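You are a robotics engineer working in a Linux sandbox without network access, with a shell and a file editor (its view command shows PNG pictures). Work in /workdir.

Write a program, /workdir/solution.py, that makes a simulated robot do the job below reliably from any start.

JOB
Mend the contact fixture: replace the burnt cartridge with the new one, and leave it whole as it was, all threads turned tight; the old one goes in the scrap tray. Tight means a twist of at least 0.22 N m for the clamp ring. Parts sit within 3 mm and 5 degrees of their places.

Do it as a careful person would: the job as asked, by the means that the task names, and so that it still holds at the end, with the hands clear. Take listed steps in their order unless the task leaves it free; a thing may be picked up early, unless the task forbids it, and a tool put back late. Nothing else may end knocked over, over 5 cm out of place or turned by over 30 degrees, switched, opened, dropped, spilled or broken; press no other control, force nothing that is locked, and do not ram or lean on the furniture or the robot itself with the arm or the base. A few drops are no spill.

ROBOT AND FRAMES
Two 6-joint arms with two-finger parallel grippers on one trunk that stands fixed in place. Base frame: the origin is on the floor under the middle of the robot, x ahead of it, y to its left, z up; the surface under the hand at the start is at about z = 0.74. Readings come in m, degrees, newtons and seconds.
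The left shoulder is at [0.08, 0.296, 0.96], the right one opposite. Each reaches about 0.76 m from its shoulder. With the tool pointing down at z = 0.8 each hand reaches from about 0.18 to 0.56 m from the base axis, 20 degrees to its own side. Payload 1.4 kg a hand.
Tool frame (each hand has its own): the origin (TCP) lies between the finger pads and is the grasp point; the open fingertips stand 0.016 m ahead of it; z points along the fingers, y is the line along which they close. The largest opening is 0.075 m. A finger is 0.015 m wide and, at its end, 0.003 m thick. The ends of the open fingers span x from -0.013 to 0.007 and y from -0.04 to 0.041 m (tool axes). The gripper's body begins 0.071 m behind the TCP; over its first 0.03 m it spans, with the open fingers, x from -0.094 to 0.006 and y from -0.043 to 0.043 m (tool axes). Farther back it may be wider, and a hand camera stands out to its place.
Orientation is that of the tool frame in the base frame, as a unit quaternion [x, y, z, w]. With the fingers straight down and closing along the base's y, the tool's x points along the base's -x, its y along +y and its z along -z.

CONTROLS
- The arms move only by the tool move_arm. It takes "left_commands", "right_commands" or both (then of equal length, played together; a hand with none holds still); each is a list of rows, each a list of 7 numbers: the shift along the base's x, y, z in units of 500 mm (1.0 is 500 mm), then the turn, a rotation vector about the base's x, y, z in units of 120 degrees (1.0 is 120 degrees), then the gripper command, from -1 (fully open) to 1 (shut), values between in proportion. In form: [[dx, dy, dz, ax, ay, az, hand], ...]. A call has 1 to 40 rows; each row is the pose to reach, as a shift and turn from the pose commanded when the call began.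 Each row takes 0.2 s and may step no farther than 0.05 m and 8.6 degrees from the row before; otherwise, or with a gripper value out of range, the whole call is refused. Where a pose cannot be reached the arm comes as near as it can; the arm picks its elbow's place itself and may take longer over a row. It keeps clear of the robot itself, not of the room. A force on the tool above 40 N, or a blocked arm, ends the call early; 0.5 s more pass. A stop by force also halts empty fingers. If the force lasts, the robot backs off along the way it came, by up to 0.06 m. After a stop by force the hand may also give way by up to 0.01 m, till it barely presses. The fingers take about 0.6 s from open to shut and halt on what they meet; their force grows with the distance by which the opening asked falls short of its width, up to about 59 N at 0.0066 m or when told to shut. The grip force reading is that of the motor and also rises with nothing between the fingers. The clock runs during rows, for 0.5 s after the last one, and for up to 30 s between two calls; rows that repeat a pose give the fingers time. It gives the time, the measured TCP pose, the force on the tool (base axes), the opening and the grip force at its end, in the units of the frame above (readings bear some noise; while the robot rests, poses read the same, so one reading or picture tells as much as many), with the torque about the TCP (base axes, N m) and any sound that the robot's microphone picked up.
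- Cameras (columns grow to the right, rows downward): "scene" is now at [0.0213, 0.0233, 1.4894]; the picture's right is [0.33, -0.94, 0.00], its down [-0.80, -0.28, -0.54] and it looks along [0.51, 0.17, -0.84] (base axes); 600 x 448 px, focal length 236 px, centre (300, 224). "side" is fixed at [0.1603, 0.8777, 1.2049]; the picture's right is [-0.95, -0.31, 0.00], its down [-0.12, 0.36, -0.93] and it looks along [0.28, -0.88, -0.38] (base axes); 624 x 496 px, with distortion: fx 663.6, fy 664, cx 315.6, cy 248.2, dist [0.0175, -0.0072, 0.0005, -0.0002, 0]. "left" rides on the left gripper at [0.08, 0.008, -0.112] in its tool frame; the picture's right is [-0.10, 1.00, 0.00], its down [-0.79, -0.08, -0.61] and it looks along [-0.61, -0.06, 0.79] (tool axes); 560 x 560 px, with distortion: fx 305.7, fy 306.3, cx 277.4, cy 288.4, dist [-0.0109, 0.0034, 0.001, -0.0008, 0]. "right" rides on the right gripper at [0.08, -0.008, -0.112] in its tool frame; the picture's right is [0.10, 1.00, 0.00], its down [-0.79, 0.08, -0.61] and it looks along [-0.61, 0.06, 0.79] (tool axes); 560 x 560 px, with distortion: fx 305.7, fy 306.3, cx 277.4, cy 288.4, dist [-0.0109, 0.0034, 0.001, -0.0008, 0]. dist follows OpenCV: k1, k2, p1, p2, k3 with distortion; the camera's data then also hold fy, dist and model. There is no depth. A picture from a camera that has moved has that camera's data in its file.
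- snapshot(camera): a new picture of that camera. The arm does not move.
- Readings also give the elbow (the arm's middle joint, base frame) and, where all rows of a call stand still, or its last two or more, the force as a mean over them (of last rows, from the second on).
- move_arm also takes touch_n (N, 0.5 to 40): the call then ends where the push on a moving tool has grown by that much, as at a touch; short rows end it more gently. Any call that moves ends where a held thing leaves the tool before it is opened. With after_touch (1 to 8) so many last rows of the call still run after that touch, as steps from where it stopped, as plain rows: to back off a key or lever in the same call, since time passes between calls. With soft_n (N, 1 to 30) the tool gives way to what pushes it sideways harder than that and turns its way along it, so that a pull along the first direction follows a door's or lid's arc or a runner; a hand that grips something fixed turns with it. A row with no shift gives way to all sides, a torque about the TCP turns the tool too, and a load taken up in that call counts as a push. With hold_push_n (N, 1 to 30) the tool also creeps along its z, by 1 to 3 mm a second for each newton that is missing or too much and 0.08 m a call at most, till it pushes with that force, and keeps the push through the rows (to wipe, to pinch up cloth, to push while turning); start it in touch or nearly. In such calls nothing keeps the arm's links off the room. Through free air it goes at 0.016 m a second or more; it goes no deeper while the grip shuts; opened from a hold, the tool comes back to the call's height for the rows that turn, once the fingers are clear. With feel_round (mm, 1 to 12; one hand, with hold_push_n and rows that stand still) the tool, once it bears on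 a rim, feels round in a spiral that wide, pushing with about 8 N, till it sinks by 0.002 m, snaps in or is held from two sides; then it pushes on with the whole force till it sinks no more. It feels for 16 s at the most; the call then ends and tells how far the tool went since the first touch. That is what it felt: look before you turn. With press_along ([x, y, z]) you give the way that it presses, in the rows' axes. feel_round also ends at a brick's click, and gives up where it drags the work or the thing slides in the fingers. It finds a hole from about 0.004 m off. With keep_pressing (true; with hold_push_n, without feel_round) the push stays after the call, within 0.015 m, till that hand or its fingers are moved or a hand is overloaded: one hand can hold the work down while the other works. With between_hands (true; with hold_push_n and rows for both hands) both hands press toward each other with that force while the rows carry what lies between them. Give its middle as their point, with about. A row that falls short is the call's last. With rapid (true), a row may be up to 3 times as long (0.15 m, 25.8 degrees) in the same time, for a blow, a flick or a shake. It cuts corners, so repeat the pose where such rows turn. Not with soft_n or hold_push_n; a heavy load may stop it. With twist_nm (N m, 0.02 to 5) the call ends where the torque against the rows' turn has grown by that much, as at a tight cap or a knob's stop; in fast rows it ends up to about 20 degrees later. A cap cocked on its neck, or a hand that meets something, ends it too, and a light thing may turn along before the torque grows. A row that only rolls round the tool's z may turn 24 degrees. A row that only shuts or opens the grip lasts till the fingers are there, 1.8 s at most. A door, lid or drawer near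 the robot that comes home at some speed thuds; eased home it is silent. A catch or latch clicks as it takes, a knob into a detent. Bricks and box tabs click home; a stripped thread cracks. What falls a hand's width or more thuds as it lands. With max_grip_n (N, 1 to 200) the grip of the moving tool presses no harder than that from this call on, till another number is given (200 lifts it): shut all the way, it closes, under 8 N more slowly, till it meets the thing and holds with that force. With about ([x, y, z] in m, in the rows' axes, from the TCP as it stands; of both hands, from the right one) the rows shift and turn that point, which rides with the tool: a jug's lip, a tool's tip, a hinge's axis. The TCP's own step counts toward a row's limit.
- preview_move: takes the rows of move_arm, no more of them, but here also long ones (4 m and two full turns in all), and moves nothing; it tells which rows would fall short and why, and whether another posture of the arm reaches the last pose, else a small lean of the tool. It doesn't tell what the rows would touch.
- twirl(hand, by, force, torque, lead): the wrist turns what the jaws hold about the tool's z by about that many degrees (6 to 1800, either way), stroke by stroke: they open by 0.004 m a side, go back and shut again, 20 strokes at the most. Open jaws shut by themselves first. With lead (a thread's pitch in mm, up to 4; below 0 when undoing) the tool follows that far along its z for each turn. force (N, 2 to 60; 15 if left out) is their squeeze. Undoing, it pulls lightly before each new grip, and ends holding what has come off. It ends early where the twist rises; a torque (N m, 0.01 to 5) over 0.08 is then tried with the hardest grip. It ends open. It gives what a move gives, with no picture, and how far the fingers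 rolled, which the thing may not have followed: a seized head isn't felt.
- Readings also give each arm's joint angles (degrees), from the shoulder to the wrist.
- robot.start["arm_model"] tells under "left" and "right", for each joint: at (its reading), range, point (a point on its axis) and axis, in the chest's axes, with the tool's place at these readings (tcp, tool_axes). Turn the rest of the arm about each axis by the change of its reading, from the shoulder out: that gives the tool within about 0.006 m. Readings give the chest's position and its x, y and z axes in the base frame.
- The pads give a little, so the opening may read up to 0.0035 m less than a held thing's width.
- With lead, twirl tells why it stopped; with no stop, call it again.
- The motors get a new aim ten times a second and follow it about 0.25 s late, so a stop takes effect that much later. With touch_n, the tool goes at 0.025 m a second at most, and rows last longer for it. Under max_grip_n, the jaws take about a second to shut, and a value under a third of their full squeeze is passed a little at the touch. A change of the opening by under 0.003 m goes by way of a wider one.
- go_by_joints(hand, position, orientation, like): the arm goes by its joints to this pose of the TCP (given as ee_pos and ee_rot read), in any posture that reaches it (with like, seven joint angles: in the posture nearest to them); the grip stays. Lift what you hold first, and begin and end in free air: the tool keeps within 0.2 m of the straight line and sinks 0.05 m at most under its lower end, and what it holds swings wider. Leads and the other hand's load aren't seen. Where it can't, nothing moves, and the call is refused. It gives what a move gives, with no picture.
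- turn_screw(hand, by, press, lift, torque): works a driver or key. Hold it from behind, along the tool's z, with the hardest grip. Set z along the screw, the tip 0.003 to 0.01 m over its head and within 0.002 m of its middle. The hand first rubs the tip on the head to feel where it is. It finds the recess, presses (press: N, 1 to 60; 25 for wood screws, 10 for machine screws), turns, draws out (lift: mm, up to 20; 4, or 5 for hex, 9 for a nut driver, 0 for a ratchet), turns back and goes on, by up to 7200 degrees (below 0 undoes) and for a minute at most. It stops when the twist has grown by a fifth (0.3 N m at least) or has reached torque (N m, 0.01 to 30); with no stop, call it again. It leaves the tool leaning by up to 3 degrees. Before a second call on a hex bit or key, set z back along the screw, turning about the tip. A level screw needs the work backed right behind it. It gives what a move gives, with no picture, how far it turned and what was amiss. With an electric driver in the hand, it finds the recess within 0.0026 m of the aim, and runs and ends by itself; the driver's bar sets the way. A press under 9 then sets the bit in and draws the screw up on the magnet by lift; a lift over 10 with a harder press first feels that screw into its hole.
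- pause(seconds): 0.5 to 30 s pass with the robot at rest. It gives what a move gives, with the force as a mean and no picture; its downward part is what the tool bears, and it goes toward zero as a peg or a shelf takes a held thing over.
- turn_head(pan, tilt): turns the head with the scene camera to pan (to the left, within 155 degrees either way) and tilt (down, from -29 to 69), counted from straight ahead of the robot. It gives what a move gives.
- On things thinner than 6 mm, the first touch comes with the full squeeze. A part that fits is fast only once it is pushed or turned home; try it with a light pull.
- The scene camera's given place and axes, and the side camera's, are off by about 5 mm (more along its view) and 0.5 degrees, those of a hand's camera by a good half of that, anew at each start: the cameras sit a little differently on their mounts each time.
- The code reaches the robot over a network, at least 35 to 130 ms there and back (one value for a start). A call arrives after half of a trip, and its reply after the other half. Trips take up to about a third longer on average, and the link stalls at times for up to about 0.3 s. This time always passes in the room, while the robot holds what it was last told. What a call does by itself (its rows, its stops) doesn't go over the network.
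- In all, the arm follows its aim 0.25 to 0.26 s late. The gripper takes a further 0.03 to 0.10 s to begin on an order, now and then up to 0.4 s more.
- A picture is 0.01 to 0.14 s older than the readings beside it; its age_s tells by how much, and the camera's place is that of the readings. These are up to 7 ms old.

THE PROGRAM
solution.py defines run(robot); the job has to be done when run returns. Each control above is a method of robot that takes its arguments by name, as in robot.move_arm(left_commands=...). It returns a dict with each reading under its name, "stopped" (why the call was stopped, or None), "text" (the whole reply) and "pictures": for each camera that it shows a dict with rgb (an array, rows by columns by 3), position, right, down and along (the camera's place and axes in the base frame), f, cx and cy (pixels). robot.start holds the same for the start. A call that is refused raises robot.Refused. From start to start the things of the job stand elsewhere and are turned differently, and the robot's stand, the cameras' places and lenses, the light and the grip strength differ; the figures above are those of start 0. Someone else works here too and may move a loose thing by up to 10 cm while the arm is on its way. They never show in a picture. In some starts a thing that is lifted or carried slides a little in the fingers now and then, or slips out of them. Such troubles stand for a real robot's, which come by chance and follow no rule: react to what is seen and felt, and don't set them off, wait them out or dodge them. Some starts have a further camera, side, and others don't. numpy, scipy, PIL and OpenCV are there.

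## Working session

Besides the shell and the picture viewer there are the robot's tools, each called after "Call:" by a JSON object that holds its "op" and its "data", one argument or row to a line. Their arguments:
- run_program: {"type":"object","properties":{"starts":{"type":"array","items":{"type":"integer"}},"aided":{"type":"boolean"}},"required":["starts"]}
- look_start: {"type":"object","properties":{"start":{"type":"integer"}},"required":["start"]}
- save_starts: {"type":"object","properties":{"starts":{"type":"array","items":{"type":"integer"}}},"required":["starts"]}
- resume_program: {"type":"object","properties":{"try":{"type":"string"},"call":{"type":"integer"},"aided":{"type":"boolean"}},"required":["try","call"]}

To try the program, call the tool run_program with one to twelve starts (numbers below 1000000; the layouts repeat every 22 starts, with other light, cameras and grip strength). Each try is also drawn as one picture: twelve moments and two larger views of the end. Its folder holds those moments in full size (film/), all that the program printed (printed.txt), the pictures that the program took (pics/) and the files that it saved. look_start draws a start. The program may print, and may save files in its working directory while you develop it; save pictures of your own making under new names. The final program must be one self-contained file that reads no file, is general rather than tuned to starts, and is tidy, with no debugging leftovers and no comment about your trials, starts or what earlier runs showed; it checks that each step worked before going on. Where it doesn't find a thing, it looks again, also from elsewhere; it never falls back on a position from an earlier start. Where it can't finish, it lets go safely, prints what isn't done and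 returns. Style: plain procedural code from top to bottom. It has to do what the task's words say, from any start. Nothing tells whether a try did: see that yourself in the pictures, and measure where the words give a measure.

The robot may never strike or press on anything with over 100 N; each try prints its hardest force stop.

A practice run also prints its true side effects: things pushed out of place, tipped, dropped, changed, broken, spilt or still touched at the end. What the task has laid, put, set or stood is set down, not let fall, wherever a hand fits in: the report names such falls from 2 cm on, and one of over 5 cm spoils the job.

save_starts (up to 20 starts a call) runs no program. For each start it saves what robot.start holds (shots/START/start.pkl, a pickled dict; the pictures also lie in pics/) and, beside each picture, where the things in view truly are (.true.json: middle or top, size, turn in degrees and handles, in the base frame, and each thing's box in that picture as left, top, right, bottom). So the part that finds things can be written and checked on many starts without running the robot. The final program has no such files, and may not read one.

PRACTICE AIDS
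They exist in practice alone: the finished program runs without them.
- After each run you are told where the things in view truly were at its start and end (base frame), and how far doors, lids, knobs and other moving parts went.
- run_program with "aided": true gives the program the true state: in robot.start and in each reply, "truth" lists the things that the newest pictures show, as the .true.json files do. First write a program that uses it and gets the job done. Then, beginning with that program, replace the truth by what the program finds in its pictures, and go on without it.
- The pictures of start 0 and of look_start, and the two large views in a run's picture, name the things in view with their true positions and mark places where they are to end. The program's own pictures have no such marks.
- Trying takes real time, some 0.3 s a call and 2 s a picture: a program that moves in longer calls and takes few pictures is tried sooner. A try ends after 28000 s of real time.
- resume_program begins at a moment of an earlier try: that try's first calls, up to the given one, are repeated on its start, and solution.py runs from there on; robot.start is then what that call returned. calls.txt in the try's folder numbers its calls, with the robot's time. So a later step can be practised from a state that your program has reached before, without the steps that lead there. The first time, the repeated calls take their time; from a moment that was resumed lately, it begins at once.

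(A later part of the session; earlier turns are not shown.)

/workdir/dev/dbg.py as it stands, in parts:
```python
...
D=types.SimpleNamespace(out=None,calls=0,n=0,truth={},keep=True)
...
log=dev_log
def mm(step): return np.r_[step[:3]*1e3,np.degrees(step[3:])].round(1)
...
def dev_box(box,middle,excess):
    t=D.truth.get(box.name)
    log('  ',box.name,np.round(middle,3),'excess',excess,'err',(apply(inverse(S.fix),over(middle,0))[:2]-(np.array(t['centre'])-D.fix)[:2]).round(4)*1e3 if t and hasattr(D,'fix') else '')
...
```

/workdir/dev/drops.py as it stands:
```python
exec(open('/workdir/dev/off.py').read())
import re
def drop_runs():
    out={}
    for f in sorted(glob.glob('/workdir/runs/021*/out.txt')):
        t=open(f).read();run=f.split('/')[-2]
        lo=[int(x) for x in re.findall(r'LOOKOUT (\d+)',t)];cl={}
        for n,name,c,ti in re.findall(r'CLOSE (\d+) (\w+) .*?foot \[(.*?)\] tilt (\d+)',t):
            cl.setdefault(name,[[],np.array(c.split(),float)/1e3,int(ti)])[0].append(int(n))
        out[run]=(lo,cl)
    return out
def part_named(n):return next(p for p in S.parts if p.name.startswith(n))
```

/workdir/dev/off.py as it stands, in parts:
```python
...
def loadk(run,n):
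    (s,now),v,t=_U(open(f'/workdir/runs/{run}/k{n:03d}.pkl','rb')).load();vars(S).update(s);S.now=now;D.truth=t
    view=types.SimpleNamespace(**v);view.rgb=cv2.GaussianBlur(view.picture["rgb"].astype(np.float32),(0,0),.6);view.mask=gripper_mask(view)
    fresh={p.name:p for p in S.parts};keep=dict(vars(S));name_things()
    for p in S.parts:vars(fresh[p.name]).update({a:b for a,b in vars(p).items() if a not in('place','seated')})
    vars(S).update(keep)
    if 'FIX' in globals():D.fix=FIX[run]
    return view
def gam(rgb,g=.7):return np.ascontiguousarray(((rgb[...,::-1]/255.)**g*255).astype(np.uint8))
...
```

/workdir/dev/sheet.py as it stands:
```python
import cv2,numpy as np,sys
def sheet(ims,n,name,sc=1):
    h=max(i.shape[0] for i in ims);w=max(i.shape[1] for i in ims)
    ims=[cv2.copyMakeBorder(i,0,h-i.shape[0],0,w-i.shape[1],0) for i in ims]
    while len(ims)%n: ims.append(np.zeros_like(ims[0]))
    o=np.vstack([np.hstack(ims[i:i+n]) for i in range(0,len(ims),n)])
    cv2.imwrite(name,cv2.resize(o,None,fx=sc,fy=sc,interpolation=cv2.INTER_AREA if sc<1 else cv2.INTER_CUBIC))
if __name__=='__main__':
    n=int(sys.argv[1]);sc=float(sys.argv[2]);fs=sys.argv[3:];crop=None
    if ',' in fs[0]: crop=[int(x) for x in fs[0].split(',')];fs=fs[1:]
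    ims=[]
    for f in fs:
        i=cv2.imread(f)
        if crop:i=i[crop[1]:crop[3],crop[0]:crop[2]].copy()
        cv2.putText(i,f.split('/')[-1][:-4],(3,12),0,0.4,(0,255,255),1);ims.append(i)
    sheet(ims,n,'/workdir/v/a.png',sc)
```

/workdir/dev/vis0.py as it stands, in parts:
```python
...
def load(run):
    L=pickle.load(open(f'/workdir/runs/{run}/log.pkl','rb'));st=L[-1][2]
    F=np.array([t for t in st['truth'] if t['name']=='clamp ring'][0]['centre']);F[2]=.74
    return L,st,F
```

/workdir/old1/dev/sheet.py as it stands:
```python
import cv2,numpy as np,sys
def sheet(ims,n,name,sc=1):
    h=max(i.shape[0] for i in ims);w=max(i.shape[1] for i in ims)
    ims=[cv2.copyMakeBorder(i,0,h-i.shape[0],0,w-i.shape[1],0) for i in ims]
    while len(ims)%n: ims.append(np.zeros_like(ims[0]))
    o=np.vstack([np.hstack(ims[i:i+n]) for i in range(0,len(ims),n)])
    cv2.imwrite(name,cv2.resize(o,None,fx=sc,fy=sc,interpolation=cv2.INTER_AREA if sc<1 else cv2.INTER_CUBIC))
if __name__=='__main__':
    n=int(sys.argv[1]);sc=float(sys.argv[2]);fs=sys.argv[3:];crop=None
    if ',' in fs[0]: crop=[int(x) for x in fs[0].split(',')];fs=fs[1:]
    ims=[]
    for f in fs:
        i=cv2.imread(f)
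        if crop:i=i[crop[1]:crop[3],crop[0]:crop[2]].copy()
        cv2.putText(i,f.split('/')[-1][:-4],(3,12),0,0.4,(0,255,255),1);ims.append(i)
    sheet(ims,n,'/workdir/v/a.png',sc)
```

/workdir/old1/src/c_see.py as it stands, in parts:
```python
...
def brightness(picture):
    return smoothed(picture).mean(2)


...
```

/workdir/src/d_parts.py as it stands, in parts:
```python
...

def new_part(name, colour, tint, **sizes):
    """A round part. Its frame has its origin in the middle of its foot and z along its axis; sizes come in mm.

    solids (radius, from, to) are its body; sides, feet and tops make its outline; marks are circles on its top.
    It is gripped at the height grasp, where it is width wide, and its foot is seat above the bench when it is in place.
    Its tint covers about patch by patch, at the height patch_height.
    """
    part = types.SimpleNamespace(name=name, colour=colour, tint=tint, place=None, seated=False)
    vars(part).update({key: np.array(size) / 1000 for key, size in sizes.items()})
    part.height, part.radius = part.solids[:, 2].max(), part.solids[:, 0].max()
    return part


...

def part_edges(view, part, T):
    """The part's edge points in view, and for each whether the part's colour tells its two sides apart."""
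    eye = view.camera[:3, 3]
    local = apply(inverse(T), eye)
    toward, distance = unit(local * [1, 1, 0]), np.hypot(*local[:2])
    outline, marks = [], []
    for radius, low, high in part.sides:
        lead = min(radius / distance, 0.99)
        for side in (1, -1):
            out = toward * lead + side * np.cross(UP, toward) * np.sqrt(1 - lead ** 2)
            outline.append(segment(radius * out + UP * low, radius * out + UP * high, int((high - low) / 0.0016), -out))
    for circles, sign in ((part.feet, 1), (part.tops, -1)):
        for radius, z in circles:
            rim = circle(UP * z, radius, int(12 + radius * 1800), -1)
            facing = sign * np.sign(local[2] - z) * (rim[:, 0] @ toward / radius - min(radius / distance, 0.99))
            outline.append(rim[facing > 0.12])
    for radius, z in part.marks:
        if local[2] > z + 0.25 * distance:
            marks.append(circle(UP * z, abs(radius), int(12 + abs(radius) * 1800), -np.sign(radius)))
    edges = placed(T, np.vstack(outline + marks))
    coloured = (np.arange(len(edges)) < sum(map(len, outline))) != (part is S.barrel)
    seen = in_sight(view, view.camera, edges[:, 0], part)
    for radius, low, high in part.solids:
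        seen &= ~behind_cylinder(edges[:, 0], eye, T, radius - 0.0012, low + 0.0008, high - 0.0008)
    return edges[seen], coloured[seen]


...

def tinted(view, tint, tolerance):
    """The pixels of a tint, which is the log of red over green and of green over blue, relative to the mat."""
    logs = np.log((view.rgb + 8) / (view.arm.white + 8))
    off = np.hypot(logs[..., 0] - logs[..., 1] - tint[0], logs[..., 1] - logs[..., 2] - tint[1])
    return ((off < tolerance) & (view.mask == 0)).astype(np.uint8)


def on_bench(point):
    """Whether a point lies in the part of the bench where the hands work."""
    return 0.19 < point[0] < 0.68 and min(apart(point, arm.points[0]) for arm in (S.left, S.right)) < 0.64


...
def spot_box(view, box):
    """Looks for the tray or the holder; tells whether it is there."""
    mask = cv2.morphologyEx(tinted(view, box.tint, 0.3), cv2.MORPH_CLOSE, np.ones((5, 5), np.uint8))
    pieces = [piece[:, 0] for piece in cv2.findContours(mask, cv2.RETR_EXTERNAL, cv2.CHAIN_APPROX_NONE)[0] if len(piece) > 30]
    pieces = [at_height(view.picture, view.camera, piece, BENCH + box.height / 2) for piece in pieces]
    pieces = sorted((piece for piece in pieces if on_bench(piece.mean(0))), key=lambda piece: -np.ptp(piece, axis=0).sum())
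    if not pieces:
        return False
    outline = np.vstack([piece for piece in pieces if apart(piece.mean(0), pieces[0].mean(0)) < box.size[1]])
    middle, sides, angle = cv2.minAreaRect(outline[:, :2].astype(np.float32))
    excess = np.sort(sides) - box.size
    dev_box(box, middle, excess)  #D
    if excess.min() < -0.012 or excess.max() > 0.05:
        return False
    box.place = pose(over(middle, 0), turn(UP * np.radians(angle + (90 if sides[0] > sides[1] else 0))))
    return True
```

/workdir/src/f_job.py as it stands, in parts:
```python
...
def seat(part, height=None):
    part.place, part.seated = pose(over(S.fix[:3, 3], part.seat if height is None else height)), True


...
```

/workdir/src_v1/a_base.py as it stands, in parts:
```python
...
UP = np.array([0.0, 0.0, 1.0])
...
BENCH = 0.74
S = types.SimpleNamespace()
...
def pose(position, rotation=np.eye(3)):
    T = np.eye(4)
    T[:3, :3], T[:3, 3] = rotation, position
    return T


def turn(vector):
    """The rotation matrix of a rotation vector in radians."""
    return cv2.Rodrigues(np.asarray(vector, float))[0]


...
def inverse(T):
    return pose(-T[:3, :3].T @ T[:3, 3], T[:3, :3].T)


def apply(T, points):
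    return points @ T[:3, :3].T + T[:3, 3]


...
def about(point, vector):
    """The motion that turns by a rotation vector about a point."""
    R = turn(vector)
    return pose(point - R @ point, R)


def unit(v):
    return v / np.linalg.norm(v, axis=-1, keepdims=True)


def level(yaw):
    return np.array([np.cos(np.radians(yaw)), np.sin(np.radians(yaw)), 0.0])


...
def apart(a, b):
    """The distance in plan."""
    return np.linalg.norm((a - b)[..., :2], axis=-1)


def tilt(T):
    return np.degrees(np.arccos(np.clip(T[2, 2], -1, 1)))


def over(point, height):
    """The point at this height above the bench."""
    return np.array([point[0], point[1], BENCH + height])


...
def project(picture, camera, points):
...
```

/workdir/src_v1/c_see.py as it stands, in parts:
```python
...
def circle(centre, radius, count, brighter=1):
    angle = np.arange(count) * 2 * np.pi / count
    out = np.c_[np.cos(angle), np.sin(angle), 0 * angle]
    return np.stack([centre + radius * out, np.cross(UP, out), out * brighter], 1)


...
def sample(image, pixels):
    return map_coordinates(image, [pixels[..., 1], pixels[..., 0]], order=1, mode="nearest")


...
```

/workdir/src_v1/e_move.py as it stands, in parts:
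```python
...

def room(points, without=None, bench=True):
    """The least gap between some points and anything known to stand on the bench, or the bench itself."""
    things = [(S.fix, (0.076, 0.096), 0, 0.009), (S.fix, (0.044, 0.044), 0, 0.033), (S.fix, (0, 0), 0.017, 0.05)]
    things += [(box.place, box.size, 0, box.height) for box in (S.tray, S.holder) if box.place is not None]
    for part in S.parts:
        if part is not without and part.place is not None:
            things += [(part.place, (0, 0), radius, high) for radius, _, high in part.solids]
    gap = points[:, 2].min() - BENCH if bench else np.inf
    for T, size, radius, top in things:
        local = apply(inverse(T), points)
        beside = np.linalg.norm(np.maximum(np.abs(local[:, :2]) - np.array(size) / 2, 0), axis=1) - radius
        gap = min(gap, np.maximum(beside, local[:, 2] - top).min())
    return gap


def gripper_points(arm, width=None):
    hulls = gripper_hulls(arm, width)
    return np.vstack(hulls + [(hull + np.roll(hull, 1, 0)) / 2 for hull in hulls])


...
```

```bash
cd /workdir
python - <<'E'
p='/workdir/src/d_parts.py';s=open(p).read()
a=s.index('def new_part');b=s.index('def part_edges')
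s=s[:a]+'''def new_part(name, colour, tint, shades, **sizes):
    """A round part. Its frame has its origin in the middle of its foot and z along its axis; sizes come in mm.

    solids (radius, from, to) are its body; sides, feet and tops make its outline; marks are circles on its top and
    bores those that one sees through. It is gripped at the height grasp, where it is width wide. Put on the fixture,
    its foot passes a rim at the height mouth and comes to rest at the height seat. Its tint covers about patch by
    patch, at the height patch_height. shades are the least and the most that its body shows of each shade.
    """
    part = types.SimpleNamespace(name=name, colour=colour, tint=tint, shades=shades, place=None, seated=False)
    vars(part).update({key: np.array(size) / 1000 for key, size in sizes.items()})
    part.height, part.radius = part.solids[:, 2].max(), part.solids[:, 0].max()
    part.hulls = np.array([np.vstack([circle(UP * z, radius, 16)[:, 0] for z in ends]) for radius, *ends in part.solids])
    part.holes = np.array([circle(UP * z, radius, 16)[:, 0] for radius, z in part.bores]).reshape(-1, 16, 3)
    return part


def name_things():
    cartridge = dict(solids=[(8, 0, 34), (2, 34, 41)], sides=[(8, 2, 32)], feet=[(7.8, 0.2)], tops=[(7.4, 33.7)], marks=[],
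                     bores=[], grasp=36, width=16, mouth=50, seat=34, patch=23, patch_height=18)
    S.old = new_part("burnt cartridge", dark, (0.3, 0.17), [(0.17, 0.07, -3), (0.6, 0.35, -0.55)], **cartridge)
    S.new = new_part("new cartridge", brass, (0.28, 0.78), [(0.05, 0.33, -3), (0.6, 1.3, 2)], **cartridge)
    S.barrel = new_part("guide barrel", red, (0.65, 0.06), [(0.08, -0.03, -0.85), (0.7, 0.25, 2)],
                        solids=[(16.5, 0, 3), (12, 3, 48)], sides=[(12, 8, 45)], feet=[(16.5, 0)], tops=[(11.5, 47.5)],
                        marks=[(8.95, 48), (-5.82, 48)], bores=[], grasp=36, width=24, mouth=68, seat=50, patch=10, patch_height=48)
    S.ring = new_part("clamp ring", blue, (-0.57, -0.53), [(-1, -1, -3), (-0.24, -0.24, 1)],
                      solids=[(22.4, 0, 17)], sides=[(22.4, 1.5, 15.5)], feet=[(22.1, 0.3)], tops=[(21.9, 16.7)],
                      marks=[(12.8, 17)], bores=[(12.8, 17), (12.8, 11), (17, 0)], grasp=17, width=44.5, mouth=86, seat=46.5,
                      screwed_down=42, patch=38, patch_height=10)
    S.parts = [S.old, S.new, S.barrel, S.ring]
    S.tray = types.SimpleNamespace(name="scrap tray", tint=(1.22, 0.16), size=(0.1, 0.13), height=0.028, floor=0.004, place=None)
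    S.holder = types.SimpleNamespace(name="spares holder", tint=(0.83, 0.91), size=(0.042, 0.076), height=0.018, place=None)


def body(part, T):
    """Points on the rims of a part at a pose."""
    return apply(T, part.hulls.reshape(-1, 3))


def middle(part):
    return apply(part.place, UP * part.height / 2)


'''+s[b:]
a=s.index('def tinted');b=s.index('def on_bench')
s=s[:a]+'''def shades(view):
    """For each pixel, relative to the mat and as logarithms: red over green, green over blue, and brightness."""
    logs = np.log((view.rgb + 8) / (view.arm.white + 8))
    return np.dstack([logs[..., 0] - logs[..., 1], logs[..., 1] - logs[..., 2], logs.mean(2)])


def tinted(view, tint, tolerance):
    """The pixels of a tint, which is a pair of the first two shades."""
    return ((np.linalg.norm(shades(view)[..., :2] - tint, axis=2) < tolerance) & (view.mask == 0)).astype(np.uint8)


'''+s[b:]
s=s.replace("middle, sides, angle = cv2","centre, sides, angle = cv2").replace("dev_box(box, middle","dev_box(box, centre").replace("pose(over(middle, 0)","pose(over(centre, 0)")
s+='''

# ---------------------------------------------------------------- finding a part that has fallen

def covers(view, hulls, corner, shape):
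    """The pixels of a window that each of some convex bodies covers."""
    images = np.zeros((len(hulls), *shape), np.uint8)
    for image, pixels in zip(images, project(view.picture, view.camera, hulls)):
        cv2.fillConvexPoly(image, cv2.convexHull(np.round(8 * (pixels - corner)).astype(np.int32)), 1, shift=3)
    return images


def likeness(view, part):
    """Which pixels look like the part, and which ones count, for nothing else that is known may hide or mimic it."""
    values = shades(view)
    like = ((values > part.shades[0]) & (values < part.shades[1])).all(2)
    block = np.array([(x, y, z) for x in (-0.024, 0.024) for y in (-0.024, 0.024) for z in (0.008, 0.034)] * 4)
    neck = np.vstack([circle(UP * z, 0.018, 16)[:, 0] for z in (0.03, 0.051)])
    hulls = [apply(S.fix, np.array([block, neck]))]
    hulls += [apply(each.place, each.hulls) for each in S.parts if each is not part and each.place is not None]
    taken = covers(view, np.vstack(hulls), 0, like.shape).any(0)
    counts = (view.mask == 0) & (~taken | like & (part is not S.barrel))
    return (like & counts).astype(np.uint8), counts.astype(np.uint8)


def windows(views, maps, point):
    """What each view's maps hold round a point."""
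    cuts = []
    for view, (like, counts) in zip(views, maps):
        scale = view.picture["f"] / max(apply(inverse(view.camera), point)[2], 0.05)
        pixel, half = project(view.picture, view.camera, point).astype(int), int(0.06 * scale)
        if pixel.min() >= 0 and pixel.max() < len(like):
            (left, top), (right, bottom) = np.maximum(pixel - half, 0), pixel + half
            band = np.ones((2 * int(0.006 * scale) + 1,) * 2, np.uint8)
            cuts.append((view, (left, top), like[top:bottom, left:right], counts[top:bottom, left:right], band))
    return cuts


def overlap(cuts, part, T):
    """How well the part's silhouette at a pose agrees with the pictures, less something where nothing bears it."""
    common, either = 0, 100
    for view, corner, like, counts, band in cuts:
        drawn = covers(view, apply(T, part.hulls), corner, like.shape).max(0)
        near = cv2.dilate(drawn, band)
        if len(part.holes):
            drawn &= 1 - covers(view, apply(T, part.holes), corner, like.shape).min(0)
        common += np.count_nonzero(drawn & like)
        either += np.count_nonzero(drawn & counts | near & like)
    points = body(part, T)
    return common / either - 20 * max(room(points, part) - 0.002, BENCH - points[:, 2].min(), 0)


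def fit_shape(cuts, part, T, ways, sizes):
    """Shifts and turns a pose in ever smaller steps along these ways while the overlap grows; gives both."""
    best = overlap(cuts, part, T)
    for size in sizes:
        for _ in range(8):
            before = best
            for step in np.vstack([ways, -ways]) * size:
                moved = pose(step[:3]) @ about(apply(T, UP * part.height / 2), 40 * step[3:]) @ T
                score = overlap(cuts, part, moved)
                if score > best:
                    best, T = score, moved
            if best == before:
                break
    return best, T


def likely_places(views, maps):
    """The few points at which most views show a patch that looks like the part."""
    axes = np.arange(0.15, 0.66, 0.005), np.arange(-0.6, 0.6, 0.005), BENCH + np.array([0.01, 0.025, 0.04, 0.06, 0.08, 0.1])
    grid = np.stack(np.meshgrid(*axes), -1).reshape(-1, 3)
    grid = grid[(grid[:, 2] < BENCH + 0.05) | (apart(grid, S.fix[:3, 3]) < 0.04)]
    votes, places = np.zeros(len(grid)), []
    for view, (like, _) in zip(views, maps):
        near, far = (cv2.GaussianBlur(like.astype(np.float32), (0, 0), blur) for blur in (5, 22))
        votes += sample(near - 1.5 * far, project(view.picture, view.camera, grid))
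    for _ in range(3):
        places.append(grid[votes.argmax()])
        votes[apart(grid, places[-1]) < 0.04] = -np.inf
    return places


def locate(views, part):
    """The pose, in any attitude, that best explains several views of a part, and its overlap."""
    maps, fits = [likeness(view, part) for view in views], []
    attitudes = [np.eye(3), turn([np.pi, 0, 0])] + [turn(level(yaw) * np.pi / 2) for yaw in range(0, 360, 45)]
    for point in likely_places(views, maps):
        cuts = windows(views, maps, point)
        for R in attitudes:
            guess = pose(point, R) @ pose(-UP * part.height / 2)
            fits.append((*fit_shape(cuts, part, guess, np.eye(6), (0.006, 0.003)), cuts))
    fits.sort(key=lambda fit: -fit[0])
    fits = [fit_shape(cuts, part, T, np.eye(6), (0.002, 0.001, 0.0005)) for _, T, cuts in fits[:5]]
    D.fits = fits  #D
    return max(fits, key=lambda fit: fit[0])
'''
open(p,'w').write(s)
p='/workdir/src/e_move.py';s=open(p).read()
a=s.index('def room');b=s.index('def gripper_points')
s=s[:a]+'''def room(points, without=None, bench=True):
    """The least gap between some points and anything known to stand on the bench, or the bench itself."""
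    things = [(S.fix, (0.076, 0.096), 0, 0, 0.009), (S.fix, (0.044, 0.044), 0, 0, 0.033), (S.fix, (0, 0), 0.017, 0, 0.05)]
    things += [(box.place, box.size, 0, 0, box.height) for box in (S.tray, S.holder) if box.place is not None]
    for part in S.parts:
        if part is not without and part.place is not None:
            things += [(part.place, (0, 0), *solid) for solid in part.solids]
    gap = points[:, 2].min() - BENCH if bench else np.inf
    for T, size, radius, low, high in things:
        local = (points - T[:3, 3]) @ T[:3, :3]
        beside = np.linalg.norm(np.maximum(np.abs(local[:, :2]) - np.array(size) / 2, 0), axis=1) - radius
        gap = min(gap, np.maximum(beside, np.maximum(local[:, 2] - high, low - local[:, 2] if radius else -1)).min())
    return gap


'''+s[b:]
open(p,'w').write(s)
E
cat > /tmp/d3.py <<'E'
exec(open('/workdir/dev/drops.py').read())
import time
ims=[]
runs=drop_runs();runs['022_start303']=(list(range(47,55)),{'guide':([],np.array([-.048,-.071,-.01]),96)})
for run,(lo,cl) in list(runs.items())[int(sys.argv[1])::2]:
    if not cl:continue
    views=[loadk(run,n) for n in lo]
    for v,n in zip(views,lo):
        v.mask=loadk(run,n).mask
    for p in S.parts:p.place=None;p.seated=False
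    for name,(ns,c,t) in cl.items():
        part=part_named(name);t0=time.time();sc,T=locate(views,part);part.place=T;ctr=S.fix[:3,3]+c+UP*part.height/2
        alt=max([s for s,U in D.fits if U[:3,2]@T[:3,2]<.5]+[0])
        print(run[9:],name,t,f'score {sc:.2f} alt {alt:.2f} tilt {tilt(T):.0f} err',((middle(part)-ctr)*1e3).round(1),f'{time.time()-t0:.1f}s',flush=True)
        v=loadk(run,ns[0]) if 0 else min(views,key=lambda v:np.linalg.norm(project(v.picture,v.camera,middle(part))-[280,200])+500*sample(v.mask,project(v.picture,v.camera,middle(part)[None]))[0])
        m=np.clip(project(v.picture,v.camera,middle(part)).astype(int)-40,0,480);im=cv2.resize(gam(v.picture['rgb'][m[1]:m[1]+80,m[0]:m[0]+80]),None,fx=2.5,fy=2.5,interpolation=cv2.INTER_CUBIC)
        for h in list(apply(T,part.hulls))+list(apply(T,part.holes[:1])):cv2.polylines(im,[cv2.convexHull(((project(v.picture,v.camera,h)-m+.5)*2.5-.5).round().astype(np.int32))],True,(0,255,0),1)
        cv2.putText(im,f'{run[9:]} {name} {sc:.2f} {tilt(T):.0f}/{t}',(2,12),0,.45,(0,255,255));ims.append(im);part.place=None
pickle.dump(ims,open(f'/tmp/ims{sys.argv[1]}.pkl','wb'))
E
export OMP_NUM_THREADS=1 OPENBLAS_NUM_THREADS=1; (timeout 560 python /tmp/d3.py 0 > /tmp/o0 2>&1 & timeout 560 python /tmp/d3.py 1 > /tmp/o1 2>&1; wait); cat /tmp/o0 /tmp/o1
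```

```text
200 burnt 90 score 0.34 alt 0.33 tilt 71 err [-3.6  0.3  6. ] 2.8s
200 new 0 score 0.86 alt 0.86 tilt 0 err [-0.6 -0.7 -3. ] 2.5s
200 guide 0 score 0.39 alt 0.35 tilt 2 err [-3.6  0.3  1. ] 2.8s
200 clamp 0 score 0.82 alt 0.77 tilt 0 err [1.4 2.3 0. ] 3.6s
202 burnt 90 score 0.41 alt 0.40 tilt 168 err [  333.9 -1197.8    14. ] 2.1s
202 new 0 score 0.73 alt 0.00 tilt 6 err [-3.1  4.7  1.5] 2.6s
202 guide 96 score 0.69 alt 0.65 tilt 86 err [ 250.9 -127.8    5. ] 2.4s
202 clamp 180 score 0.83 alt 0.75 tilt 179 err [0.9 3.2 0. ] 3.4s
204 burnt 90 score 0.56 alt 0.55 tilt 99 err [ 2.8 -1.3  2. ] 2.7s
204 new 90 score 0.71 alt 0.70 tilt 93 err [ 1.8 -4.3  0.5] 3.2s
204 guide 96 score 0.54 alt 0.53 tilt 101 err [ 0.8 -8.3  2.5] 2.9s
204 clamp 0 score 0.84 alt 0.79 tilt 0 err [-1.7 -3.8  1. ] 4.1s
206 burnt 90 score 0.57 alt 0.56 tilt 99 err [-8.2 -1.1  2. ] 2.8s
206 new 90 score 0.61 alt 0.00 tilt 78 err [1.8 2.9 4. ] 2.8s
206 guide 96 score 0.69 alt 0.68 tilt 7 err [219.8 160.9  12. ] 2.5s
206 clamp 90 score 0.63 alt 0.62 tilt 66 err [  -36.2 -6111.1   742. ] 3.3s
208 burnt 90 score 0.56 alt 0.56 tilt 100 err [6.1 3.2 2. ] 2.1s
208 new 0 score 0.91 alt 0.90 tilt 1 err [ 0.1  0.2 -3. ] 2.8s
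208 guide 96 score 0.67 alt 0.67 tilt 96 err [1.1 4.7 1.5] 2.4s
208 clamp 0 score 0.89 alt 0.81 tilt 0 err [-1.9  5.2  0.5] 3.4s
210 burnt 0 score 0.81 alt 0.79 tilt 13 err [-0.9  1.7 -4.5] 2.7s
210 new 90 score 0.65 alt 0.65 tilt 86 err [-15.9  -0.3   1.5] 2.5s
210 guide 96 score 0.40 alt 0.39 tilt 97 err [280.6 210.7   1. ] 2.4s
210 clamp 0 score 0.83 alt 0.79 tilt 2 err [0.6 2.7 0.5] 3.6s
303 guide 96 score 0.65 alt 0.63 tilt 94 err [ 194.5 -121.1    2. ] 2.3s
201 burnt 90 score 0.53 alt 0.50 tilt 95 err [-1.1  3.3  1.5] 2.5s
201 new 90 score 0.66 alt 0.64 tilt 86 err [ 0.4 -1.2  1.5] 2.8s
201 guide 0 score 0.38 alt 0.36 tilt 95 err [124.4 132.8  -9.5] 2.8s
201 clamp 0 score 0.86 alt 0.80 tilt 0 err [ 0.9 -1.2  0. ] 3.8s
203 burnt 90 score 0.85 alt 0.84 tilt 87 err [-1.4  9.  -4. ] 2.8s
203 new 90 score 0.74 alt 0.73 tilt 94 err [-3.4 -0.5  1. ] 2.3s
203 guide 0 score 0.65 alt 0.64 tilt 98 err [ 198.6 -193.5   -9. ] 2.6s
203 clamp 180 score 0.88 alt 0.78 tilt 180 err [ 0.1 -7.  -0.5] 3.8s
205 burnt 90 score 0.46 alt 0.46 tilt 90 err [-19.9  64.8  36. ] 2.8s
205 new 90 score 0.71 alt 0.69 tilt 94 err [-1.4  0.8  1. ] 3.0s
205 guide 180 score 0.46 alt 0.44 tilt 147 err [11.1  3.8  4.5] 2.9s
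205 clamp 0 score 0.88 alt 0.82 tilt 0 err [ 0.1 -0.2  0. ] 4.3s
209 burnt 90 score 0.62 alt 0.61 tilt 109 err [ 1.9 -0.4  4. ] 2.2s
209 new 0 score 0.87 alt 0.85 tilt 4 err [ 0.9  0.1 -3.5] 2.5s
209 guide 0 score 0.48 alt 0.38 tilt 3 err [-5.1  1.1  2. ] 2.5s
209 clamp 0 score 0.84 alt 0.79 tilt 0 err [-1.1  3.6  0. ] 3.7s
211 burnt 0 score 0.25 alt 0.25 tilt 132 err [14.8 -4.5 -2. ] 2.3s
211 new 90 score 0.83 alt 0.81 tilt 89 err [-2.2  2.5  0.5] 1.9s
211 guide 96 score 0.71 alt 0.71 tilt 107 err [227.8 -70.    5. ] 2.5s
211 clamp 0 score 0.87 alt 0.80 tilt 1 err [-0.7  2.   1. ] 3.8s
```

```bash
cd /workdir; python - <<'E'
import sys,pickle;sys.path.insert(0,'dev')
from sheet import sheet
sheet(pickle.load(open('/tmp/ims0.pkl','rb'))+pickle.load(open('/tmp/ims1.pkl','rb')),8,'v/a.png',.95)
E
```

```text
(no output)
```

View /workdir/v/a.png

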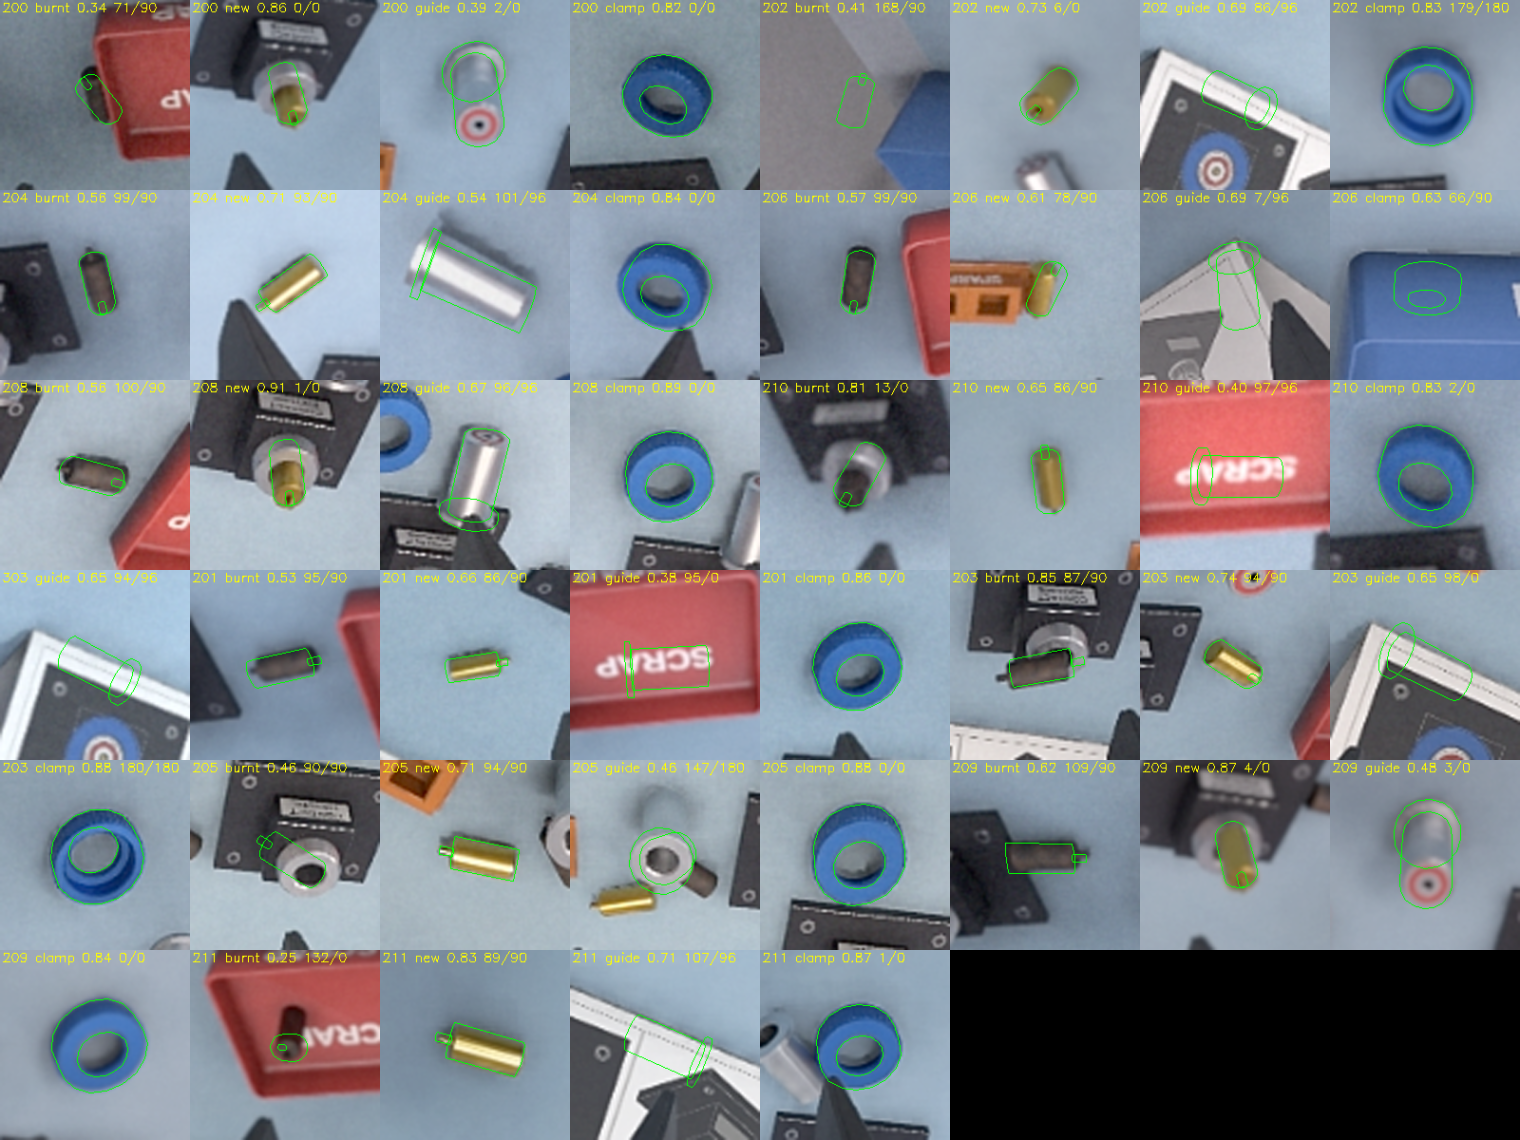

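```bash
cd /workdir; python - <<'E'
p='/workdir/src/d_parts.py';s=open(p).read()
a=s.index('def covers')
s=s[:a]+'''def covers(view, hulls, corner, shape):
    """The pixels of a window that each of some convex bodies covers."""
    images, pixels = np.zeros((len(hulls), *shape), np.uint8), project(view.picture, view.camera, hulls) - corner
    pixels -= 0.5 * unit(pixels - pixels.mean(1, keepdims=True) + 1e-9)
    for image, outline in zip(images, np.round(8 * pixels).astype(np.int32)):
        cv2.fillConvexPoly(image, cv2.convexHull(outline), 1, shift=3)
    return images


def likeness(view, part):
    """For each pixel: 2 if it looks like the part, 1 if else unlike the mat, 0 if like the mat, -1 if it tells nothing."""
    values, taken = shades(view), np.zeros(view.mask.shape, bool)
    like = ((values > part.shades[0]) & (values < part.shades[1])).all(2)
    for T, size, radius, low, high in obstacles(part):
        rim = circle(0, radius + 0.002, 16)[:, 0]
        rim[:, :2] += np.sign(rim[:, :2] + 1e-9) * size / 2
        taken |= covers(view, apply(T, np.vstack([rim + UP * low, rim + UP * high]))[None], 0, taken.shape)[0] > 0
    marks = np.where(like, 2, np.linalg.norm(values[..., :2], axis=2) > 0.1).astype(np.int8)
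    marks[(view.mask > 0) | taken & (~like | (part is S.barrel))] = -1
    return marks


def windows(views, part, point):
    """What each view shows of a part round a point."""
    cuts = []
    for view in views:
        scale = view.picture["f"] / max(apply(inverse(view.camera), point)[2], 0.05)
        pixel, half = project(view.picture, view.camera, point).astype(int), int(0.06 * scale)
        if pixel.min() >= 0 and pixel.max() < len(view.mask):
            (left, top), (right, bottom) = np.maximum(pixel - half, 0), pixel + half
            band = np.ones((2 * int(0.006 * scale) + 1,) * 2, np.uint8)
            cuts.append((view, (left, top), likeness(view, part)[top:bottom, left:right], band))
    return cuts


def overlap(cuts, part, T):
    """How well the part's silhouette at a pose agrees with the pictures, less something where nothing bears it."""
    common, either = 0, 100
    for view, corner, marks, band in cuts:
        drawn = covers(view, apply(T, part.hulls), corner, marks.shape).max(0)
        near = cv2.dilate(drawn, band) > 0
        if len(part.holes):
            drawn &= 1 - covers(view, apply(T, part.holes), corner, marks.shape).min(0)
        inside = (drawn > 0) & (marks >= 0)
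        common += marks[inside].sum() / 2
        either += np.count_nonzero(inside | near & (marks > 0))
    points = body(part, T)
    return common / either - 20 * max(room(points, part) - 0.002, BENCH - points[:, 2].min(), 0)


def fit_shape(cuts, part, T, sizes):
    """Shifts and turns a pose in ever smaller steps while the overlap grows; gives both."""
    best = overlap(cuts, part, T)
    for size in sizes:
        for _ in range(8):
            before = best
            for step in np.vstack([np.eye(6), -np.eye(6)]) * size:
                moved = pose(step[:3]) @ about(apply(T, UP * part.height / 2), 40 * step[3:]) @ T
                score = overlap(cuts, part, moved)
                if score > best:
                    best, T = score, moved
            if best == before:
                break
    return best, T


def likely_places(views, part):
    """The few points at which most views show a patch that looks like the part."""
    axes = np.arange(0.15, 0.66, 0.005), np.arange(-0.6, 0.6, 0.005), BENCH + np.array([0.01, 0.025, 0.04, 0.06, 0.08, 0.1])
    grid = np.stack(np.meshgrid(*axes), -1).reshape(-1, 3)
    grid = grid[(grid[:, 2] < BENCH + 0.05) | (apart(grid, S.fix[:3, 3]) < 0.04)]
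    votes, places = np.zeros(len(grid)), []
    for view in views:
        marks = likeness(view, part)
        near, far = cv2.GaussianBlur(1.0 * (marks == 2), (0, 0), 5), cv2.GaussianBlur(1.0 * (marks > 0), (0, 0), 22)
        votes += sample(near - 1.5 * far, project(view.picture, view.camera, grid))
    for _ in range(3):
        places.append(grid[votes.argmax()])
        votes[apart(grid, places[-1]) < 0.04] = -np.inf
    return places


def locate(views, part, points):
    """The pose, in any attitude and near one of the points, that best explains the views, with its overlap first."""
    fits = []
    for point in points:
        cuts = windows(views, part, point)
        for R in [np.eye(3), turn([np.pi, 0, 0])] + [turn(level(yaw) * np.pi / 2) for yaw in range(0, 360, 45)]:
            guess = pose(point, R) @ pose(-UP * part.height / 2)
            fits.append((*fit_shape(cuts, part, guess, (0.006, 0.003)), cuts))
    fits.sort(key=lambda fit: -fit[0])
    fits = [fit_shape(cuts, part, T, (0.002, 0.001, 0.0005)) for _, T, cuts in fits[:5]]
    D.fits = fits  #D
    return max(fits, key=lambda fit: fit[0])
'''
open(p,'w').write(s)
p='/workdir/src/e_move.py';s=open(p).read()
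a=s.index('def room');b=s.index('def gripper_points')
room='''def obstacles(without):
    """What is known to stand on the bench: a pose, the sides of a rectangle, a radius round that, and from and to what height."""
    things = [(S.fix, (0.076, 0.096), 0, 0, 0.009), (S.fix, (0.044, 0.044), 0, 0, 0.033), (S.fix, (0, 0), 0.017, 0, 0.05)]
    things += [(box.place, box.size, 0, 0, box.height) for box in (S.tray, S.holder) if box.place is not None]
    for part in S.parts:
        if part is not without and part.place is not None:
            things += [(part.place, (0, 0), *solid) for solid in part.solids]
    return things


def room(points, without=None, bench=True):
    """The least gap between some points and anything known to stand on the bench, or the bench itself."""
    gap = points[:, 2].min() - BENCH if bench else np.inf
    for T, size, radius, low, high in obstacles(without):
        local = (points - T[:3, 3]) @ T[:3, :3]
        beside = np.linalg.norm(np.maximum(np.abs(local[:, :2]) - np.array(size) / 2, 0), axis=1) - radius
        gap = min(gap, np.maximum(beside, np.maximum(local[:, 2] - high, low - local[:, 2])).min())
    return gap


'''
s=s[:a]+s[b:]
open(p,'w').write(s)
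p='/workdir/src/d_parts.py';s=open(p).read()
s=s.replace('def part_edges',room+'def part_edges')
open(p,'w').write(s)
E
cat > /tmp/d3.py <<'E'
exec(open('/workdir/dev/drops.py').read())
import time
ims=[]
runs=drop_runs();runs['022_start303']=(list(range(47,55)),{'guide':([],np.array([-.048,-.071,-.01]),96)})
for run,(lo,cl) in list(runs.items())[int(sys.argv[1])::2]:
    if not cl:continue
    for name,(ns,c,t) in cl.items():
        if name not in sys.argv[2:]:continue
        vs=[loadk(run,n) for n in lo+ns];views=vs[:len(lo)];close=vs[len(lo):]
        for p in S.parts:
            p.place=None;p.seated=False
            for nm,(_,cc,tt) in cl.items():
                if p.name.startswith(nm) and nm!=name and tt in(0,180):p.place=pose(apply(S.fix,cc))
        part=part_named(name);t0=time.time();sc,T=locate(views,part,likely_places(views,part));part.place=T;ctr=apply(S.fix,c+UP*part.height/2)
        txt=f'{run[9:]} {name} {t} far {sc:.2f} tilt {tilt(T):.0f} err {((middle(part)-ctr)*1e3).round(0)}'
        v=min(views,key=lambda v:np.linalg.norm(project(v.picture,v.camera,middle(part))-[280,200])+500*sample(v.mask,project(v.picture,v.camera,middle(part)[None]))[0])
        if close and apart(middle(part),ctr)<.03:
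            m=middle(part);part.place=None;sc,T=locate(close,part,[m]);part.place=T;v=close[0]
            alt=max([s for s,U in D.fits if U[:3,2]@T[:3,2]<.5]+[0])
            txt+=f' close {sc:.2f} alt {alt:.2f} tilt {tilt(T):.0f} err {((middle(part)-ctr)*1e3).round(0)} sure {[int(x.sure) for x in close]}'
        print(txt,f'{time.time()-t0:.0f}s',flush=True)
        h=int(.04*306/np.linalg.norm(middle(part)-v.camera[:3,3]));k=100/h
        m=np.clip(project(v.picture,v.camera,middle(part)).astype(int)-h,0,560-2*h);sl=np.s_[m[1]:m[1]+2*h,m[0]:m[0]+2*h];im=cv2.resize(gam(v.picture['rgb'][sl]),(200,200),interpolation=cv2.INTER_CUBIC)
        for hh in list(apply(T,part.hulls))+list(apply(T,part.holes[:1])):cv2.polylines(im,[cv2.convexHull(((project(v.picture,v.camera,hh)-m+.5)*k-.5).round().astype(np.int32))],True,(0,255,0),1)
        cv2.putText(im,f'{run[9:]} {name} {sc:.2f} {tilt(T):.0f}/{t}',(2,12),0,.45,(0,255,255));ims.append(im)
        ims.append(cv2.resize(np.array([[0,0,0],[0,0,200],[255,255,255],[90,60,60]],np.uint8)[likeness(v,part)[sl]],(200,200),interpolation=cv2.INTER_NEAREST))
pickle.dump(ims,open(f'/tmp/ims{sys.argv[1]}.pkl','wb'))
E
cat > dev/d3.sh <<'E'
export OMP_NUM_THREADS=1 OPENBLAS_NUM_THREADS=1; cd /workdir; (timeout 560 python dev/d3.py 0 "$@" > /tmp/o0 2>&1 & timeout 560 python dev/d3.py 1 "$@" > /tmp/o1 2>&1; wait); cat /tmp/o0 /tmp/o1
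python - <<'F'
import sys,pickle;sys.path.insert(0,'dev')
from sheet import sheet
sheet(pickle.load(open('/tmp/ims0.pkl','rb'))+pickle.load(open('/tmp/ims1.pkl','rb')),10,'v/a.png',.78)
F
E
cp /tmp/d3.py dev/d3.py; bash dev/d3.sh burnt new guide
```

```text
200 burnt 90 far 0.81 tilt 93 err [-0.  3.  2.] close 0.85 alt 0.84 tilt 86 err [-0.  1.  2.] sure [1, 0] 5s
200 new 0 far 0.83 tilt 4 err [-0. -0.  0.] close 0.92 alt 0.91 tilt 4 err [-1. -0.  0.] sure [1, 1] 5s
200 guide 0 far 0.43 tilt 39 err [10.  7.  7.] close 0.63 alt 0.49 tilt 1 err [-0. -0.  0.] sure [1, 1] 6s
202 burnt 90 far 0.68 tilt 89 err [ 154. -737.    2.] 5s
202 new 0 far 0.82 tilt 1 err [-1. -0.  1.] close 0.82 alt 0.69 tilt 0 err [-1. -0.  1.] sure [1, 1] 5s
202 guide 96 far 0.65 tilt 85 err [-0. -1.  4.] close 0.73 alt 0.71 tilt 103 err [-1. -1.  3.] sure [1, 1] 6s
204 burnt 90 far 0.64 tilt 84 err [-2. -0.  2.] close 0.78 alt 0.76 tilt 87 err [ 0. -0.  1.] sure [1, 1] 5s
204 new 90 far 0.74 tilt 89 err [-0. -1.  1.] close 0.86 alt 0.81 tilt 91 err [-0. -1.  1.] sure [1, 1] 7s
204 guide 96 far 0.65 tilt 97 err [ 350. -142.    1.] 4s
206 burnt 90 far 0.63 tilt 84 err [-6.  2.  2.] close 0.81 alt 0.79 tilt 97 err [-0.  0.  2.] sure [1, 1] 6s
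206 new 90 far 0.56 tilt 91 err [-6. -2. -0.] close 0.60 alt 0.58 tilt 90 err [-1. -0.  1.] sure [1, 0] 4s
206 guide 96 far 0.74 tilt 103 err [1. 3. 3.] close 0.81 alt 0.80 tilt 90 err [3. 3. 3.] sure [1, 1] 5s
208 burnt 90 far 0.76 tilt 104 err [ -33. -273.    5.] 3s
208 new 0 far 0.88 tilt 1 err [0. 0. 0.] close 0.94 alt 0.94 tilt 179 err [ 0. -0. -6.] sure [1, 1] 5s
208 guide 96 far 0.70 tilt 97 err [-1. -1.  4.] close 0.72 alt 0.67 tilt 97 err [-1.  2.  4.] sure [1, 1] 5s
210 burnt 0 far 0.78 tilt 4 err [-1.  0. -3.] close 0.92 alt 0.91 tilt 176 err [-1.  0. -8.] sure [1, 1] 4s
210 new 90 far 0.68 tilt 90 err [ 0. -1. -0.] close 0.82 alt 0.00 tilt 85 err [-8. -1.  3.] sure [1, 0] 4s
210 guide 96 far 0.71 tilt 96 err [220. 223.   2.] 3s
303 guide 96 far 0.68 tilt 103 err [202. 210.   5.] 3s
201 burnt 90 far 0.63 tilt 92 err [-1.  2.  1.] close 0.79 alt 0.75 tilt 103 err [-1.  0.  3.] sure [1, 0] 5s
201 new 90 far 0.73 tilt 90 err [ 1. -1.  0.] close 0.89 alt 0.00 tilt 93 err [ 5. -2.  1.] sure [0, 0] 5s
201 guide 0 far 0.54 tilt 93 err [ 63. 134.  -8.] 4s
203 burnt 90 far 0.83 tilt 92 err [-3.  8. -2.] close 0.90 alt 0.88 tilt 95 err [-0.  0. -1.] sure [1, 1] 5s
203 new 90 far 0.74 tilt 88 err [-0. -1.  0.] close 0.88 alt 0.83 tilt 90 err [ 0. -1.  0.] sure [1, 1] 5s
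203 guide 0 far 0.65 tilt 5 err [244. 180.   1.] 4s
205 burnt 90 far 0.57 tilt 99 err [3. 6. 2.] close 0.76 alt 0.74 tilt 87 err [-0. -0.  1.] sure [1, 1] 5s
205 new 90 far 0.72 tilt 92 err [-1.  0.  1.] close 0.87 alt 0.82 tilt 95 err [-1.  0.  2.] sure [0, 0] 5s
205 guide 180 far 0.71 tilt 17 err [174. 193.   5.] 4s
209 burnt 90 far 0.77 tilt 100 err [-1. -2.  2.] close 0.83 alt 0.81 tilt 95 err [-1.  0.  2.] sure [1, 0] 5s
209 new 0 far 0.85 tilt 1 err [ 0. -0.  1.] close 0.96 alt 0.94 tilt 0 err [-1. -1.  1.] sure [1, 1] 6s
209 guide 0 far 0.57 tilt 99 err [ 36. 299.  -8.] 6s
211 burnt 0 far 0.81 tilt 82 err [ 8.  3. -1.] close 0.91 alt 0.91 tilt 55 err [5. 3. 5.] sure [1, 0] 3s
211 new 90 far 0.83 tilt 84 err [ 0. -0.  2.] close 0.86 alt 0.80 tilt 84 err [-0. -0.  2.] sure [1, 1] 3s
211 guide 96 far 0.69 tilt 95 err [240. 151.   2.] 4s
```

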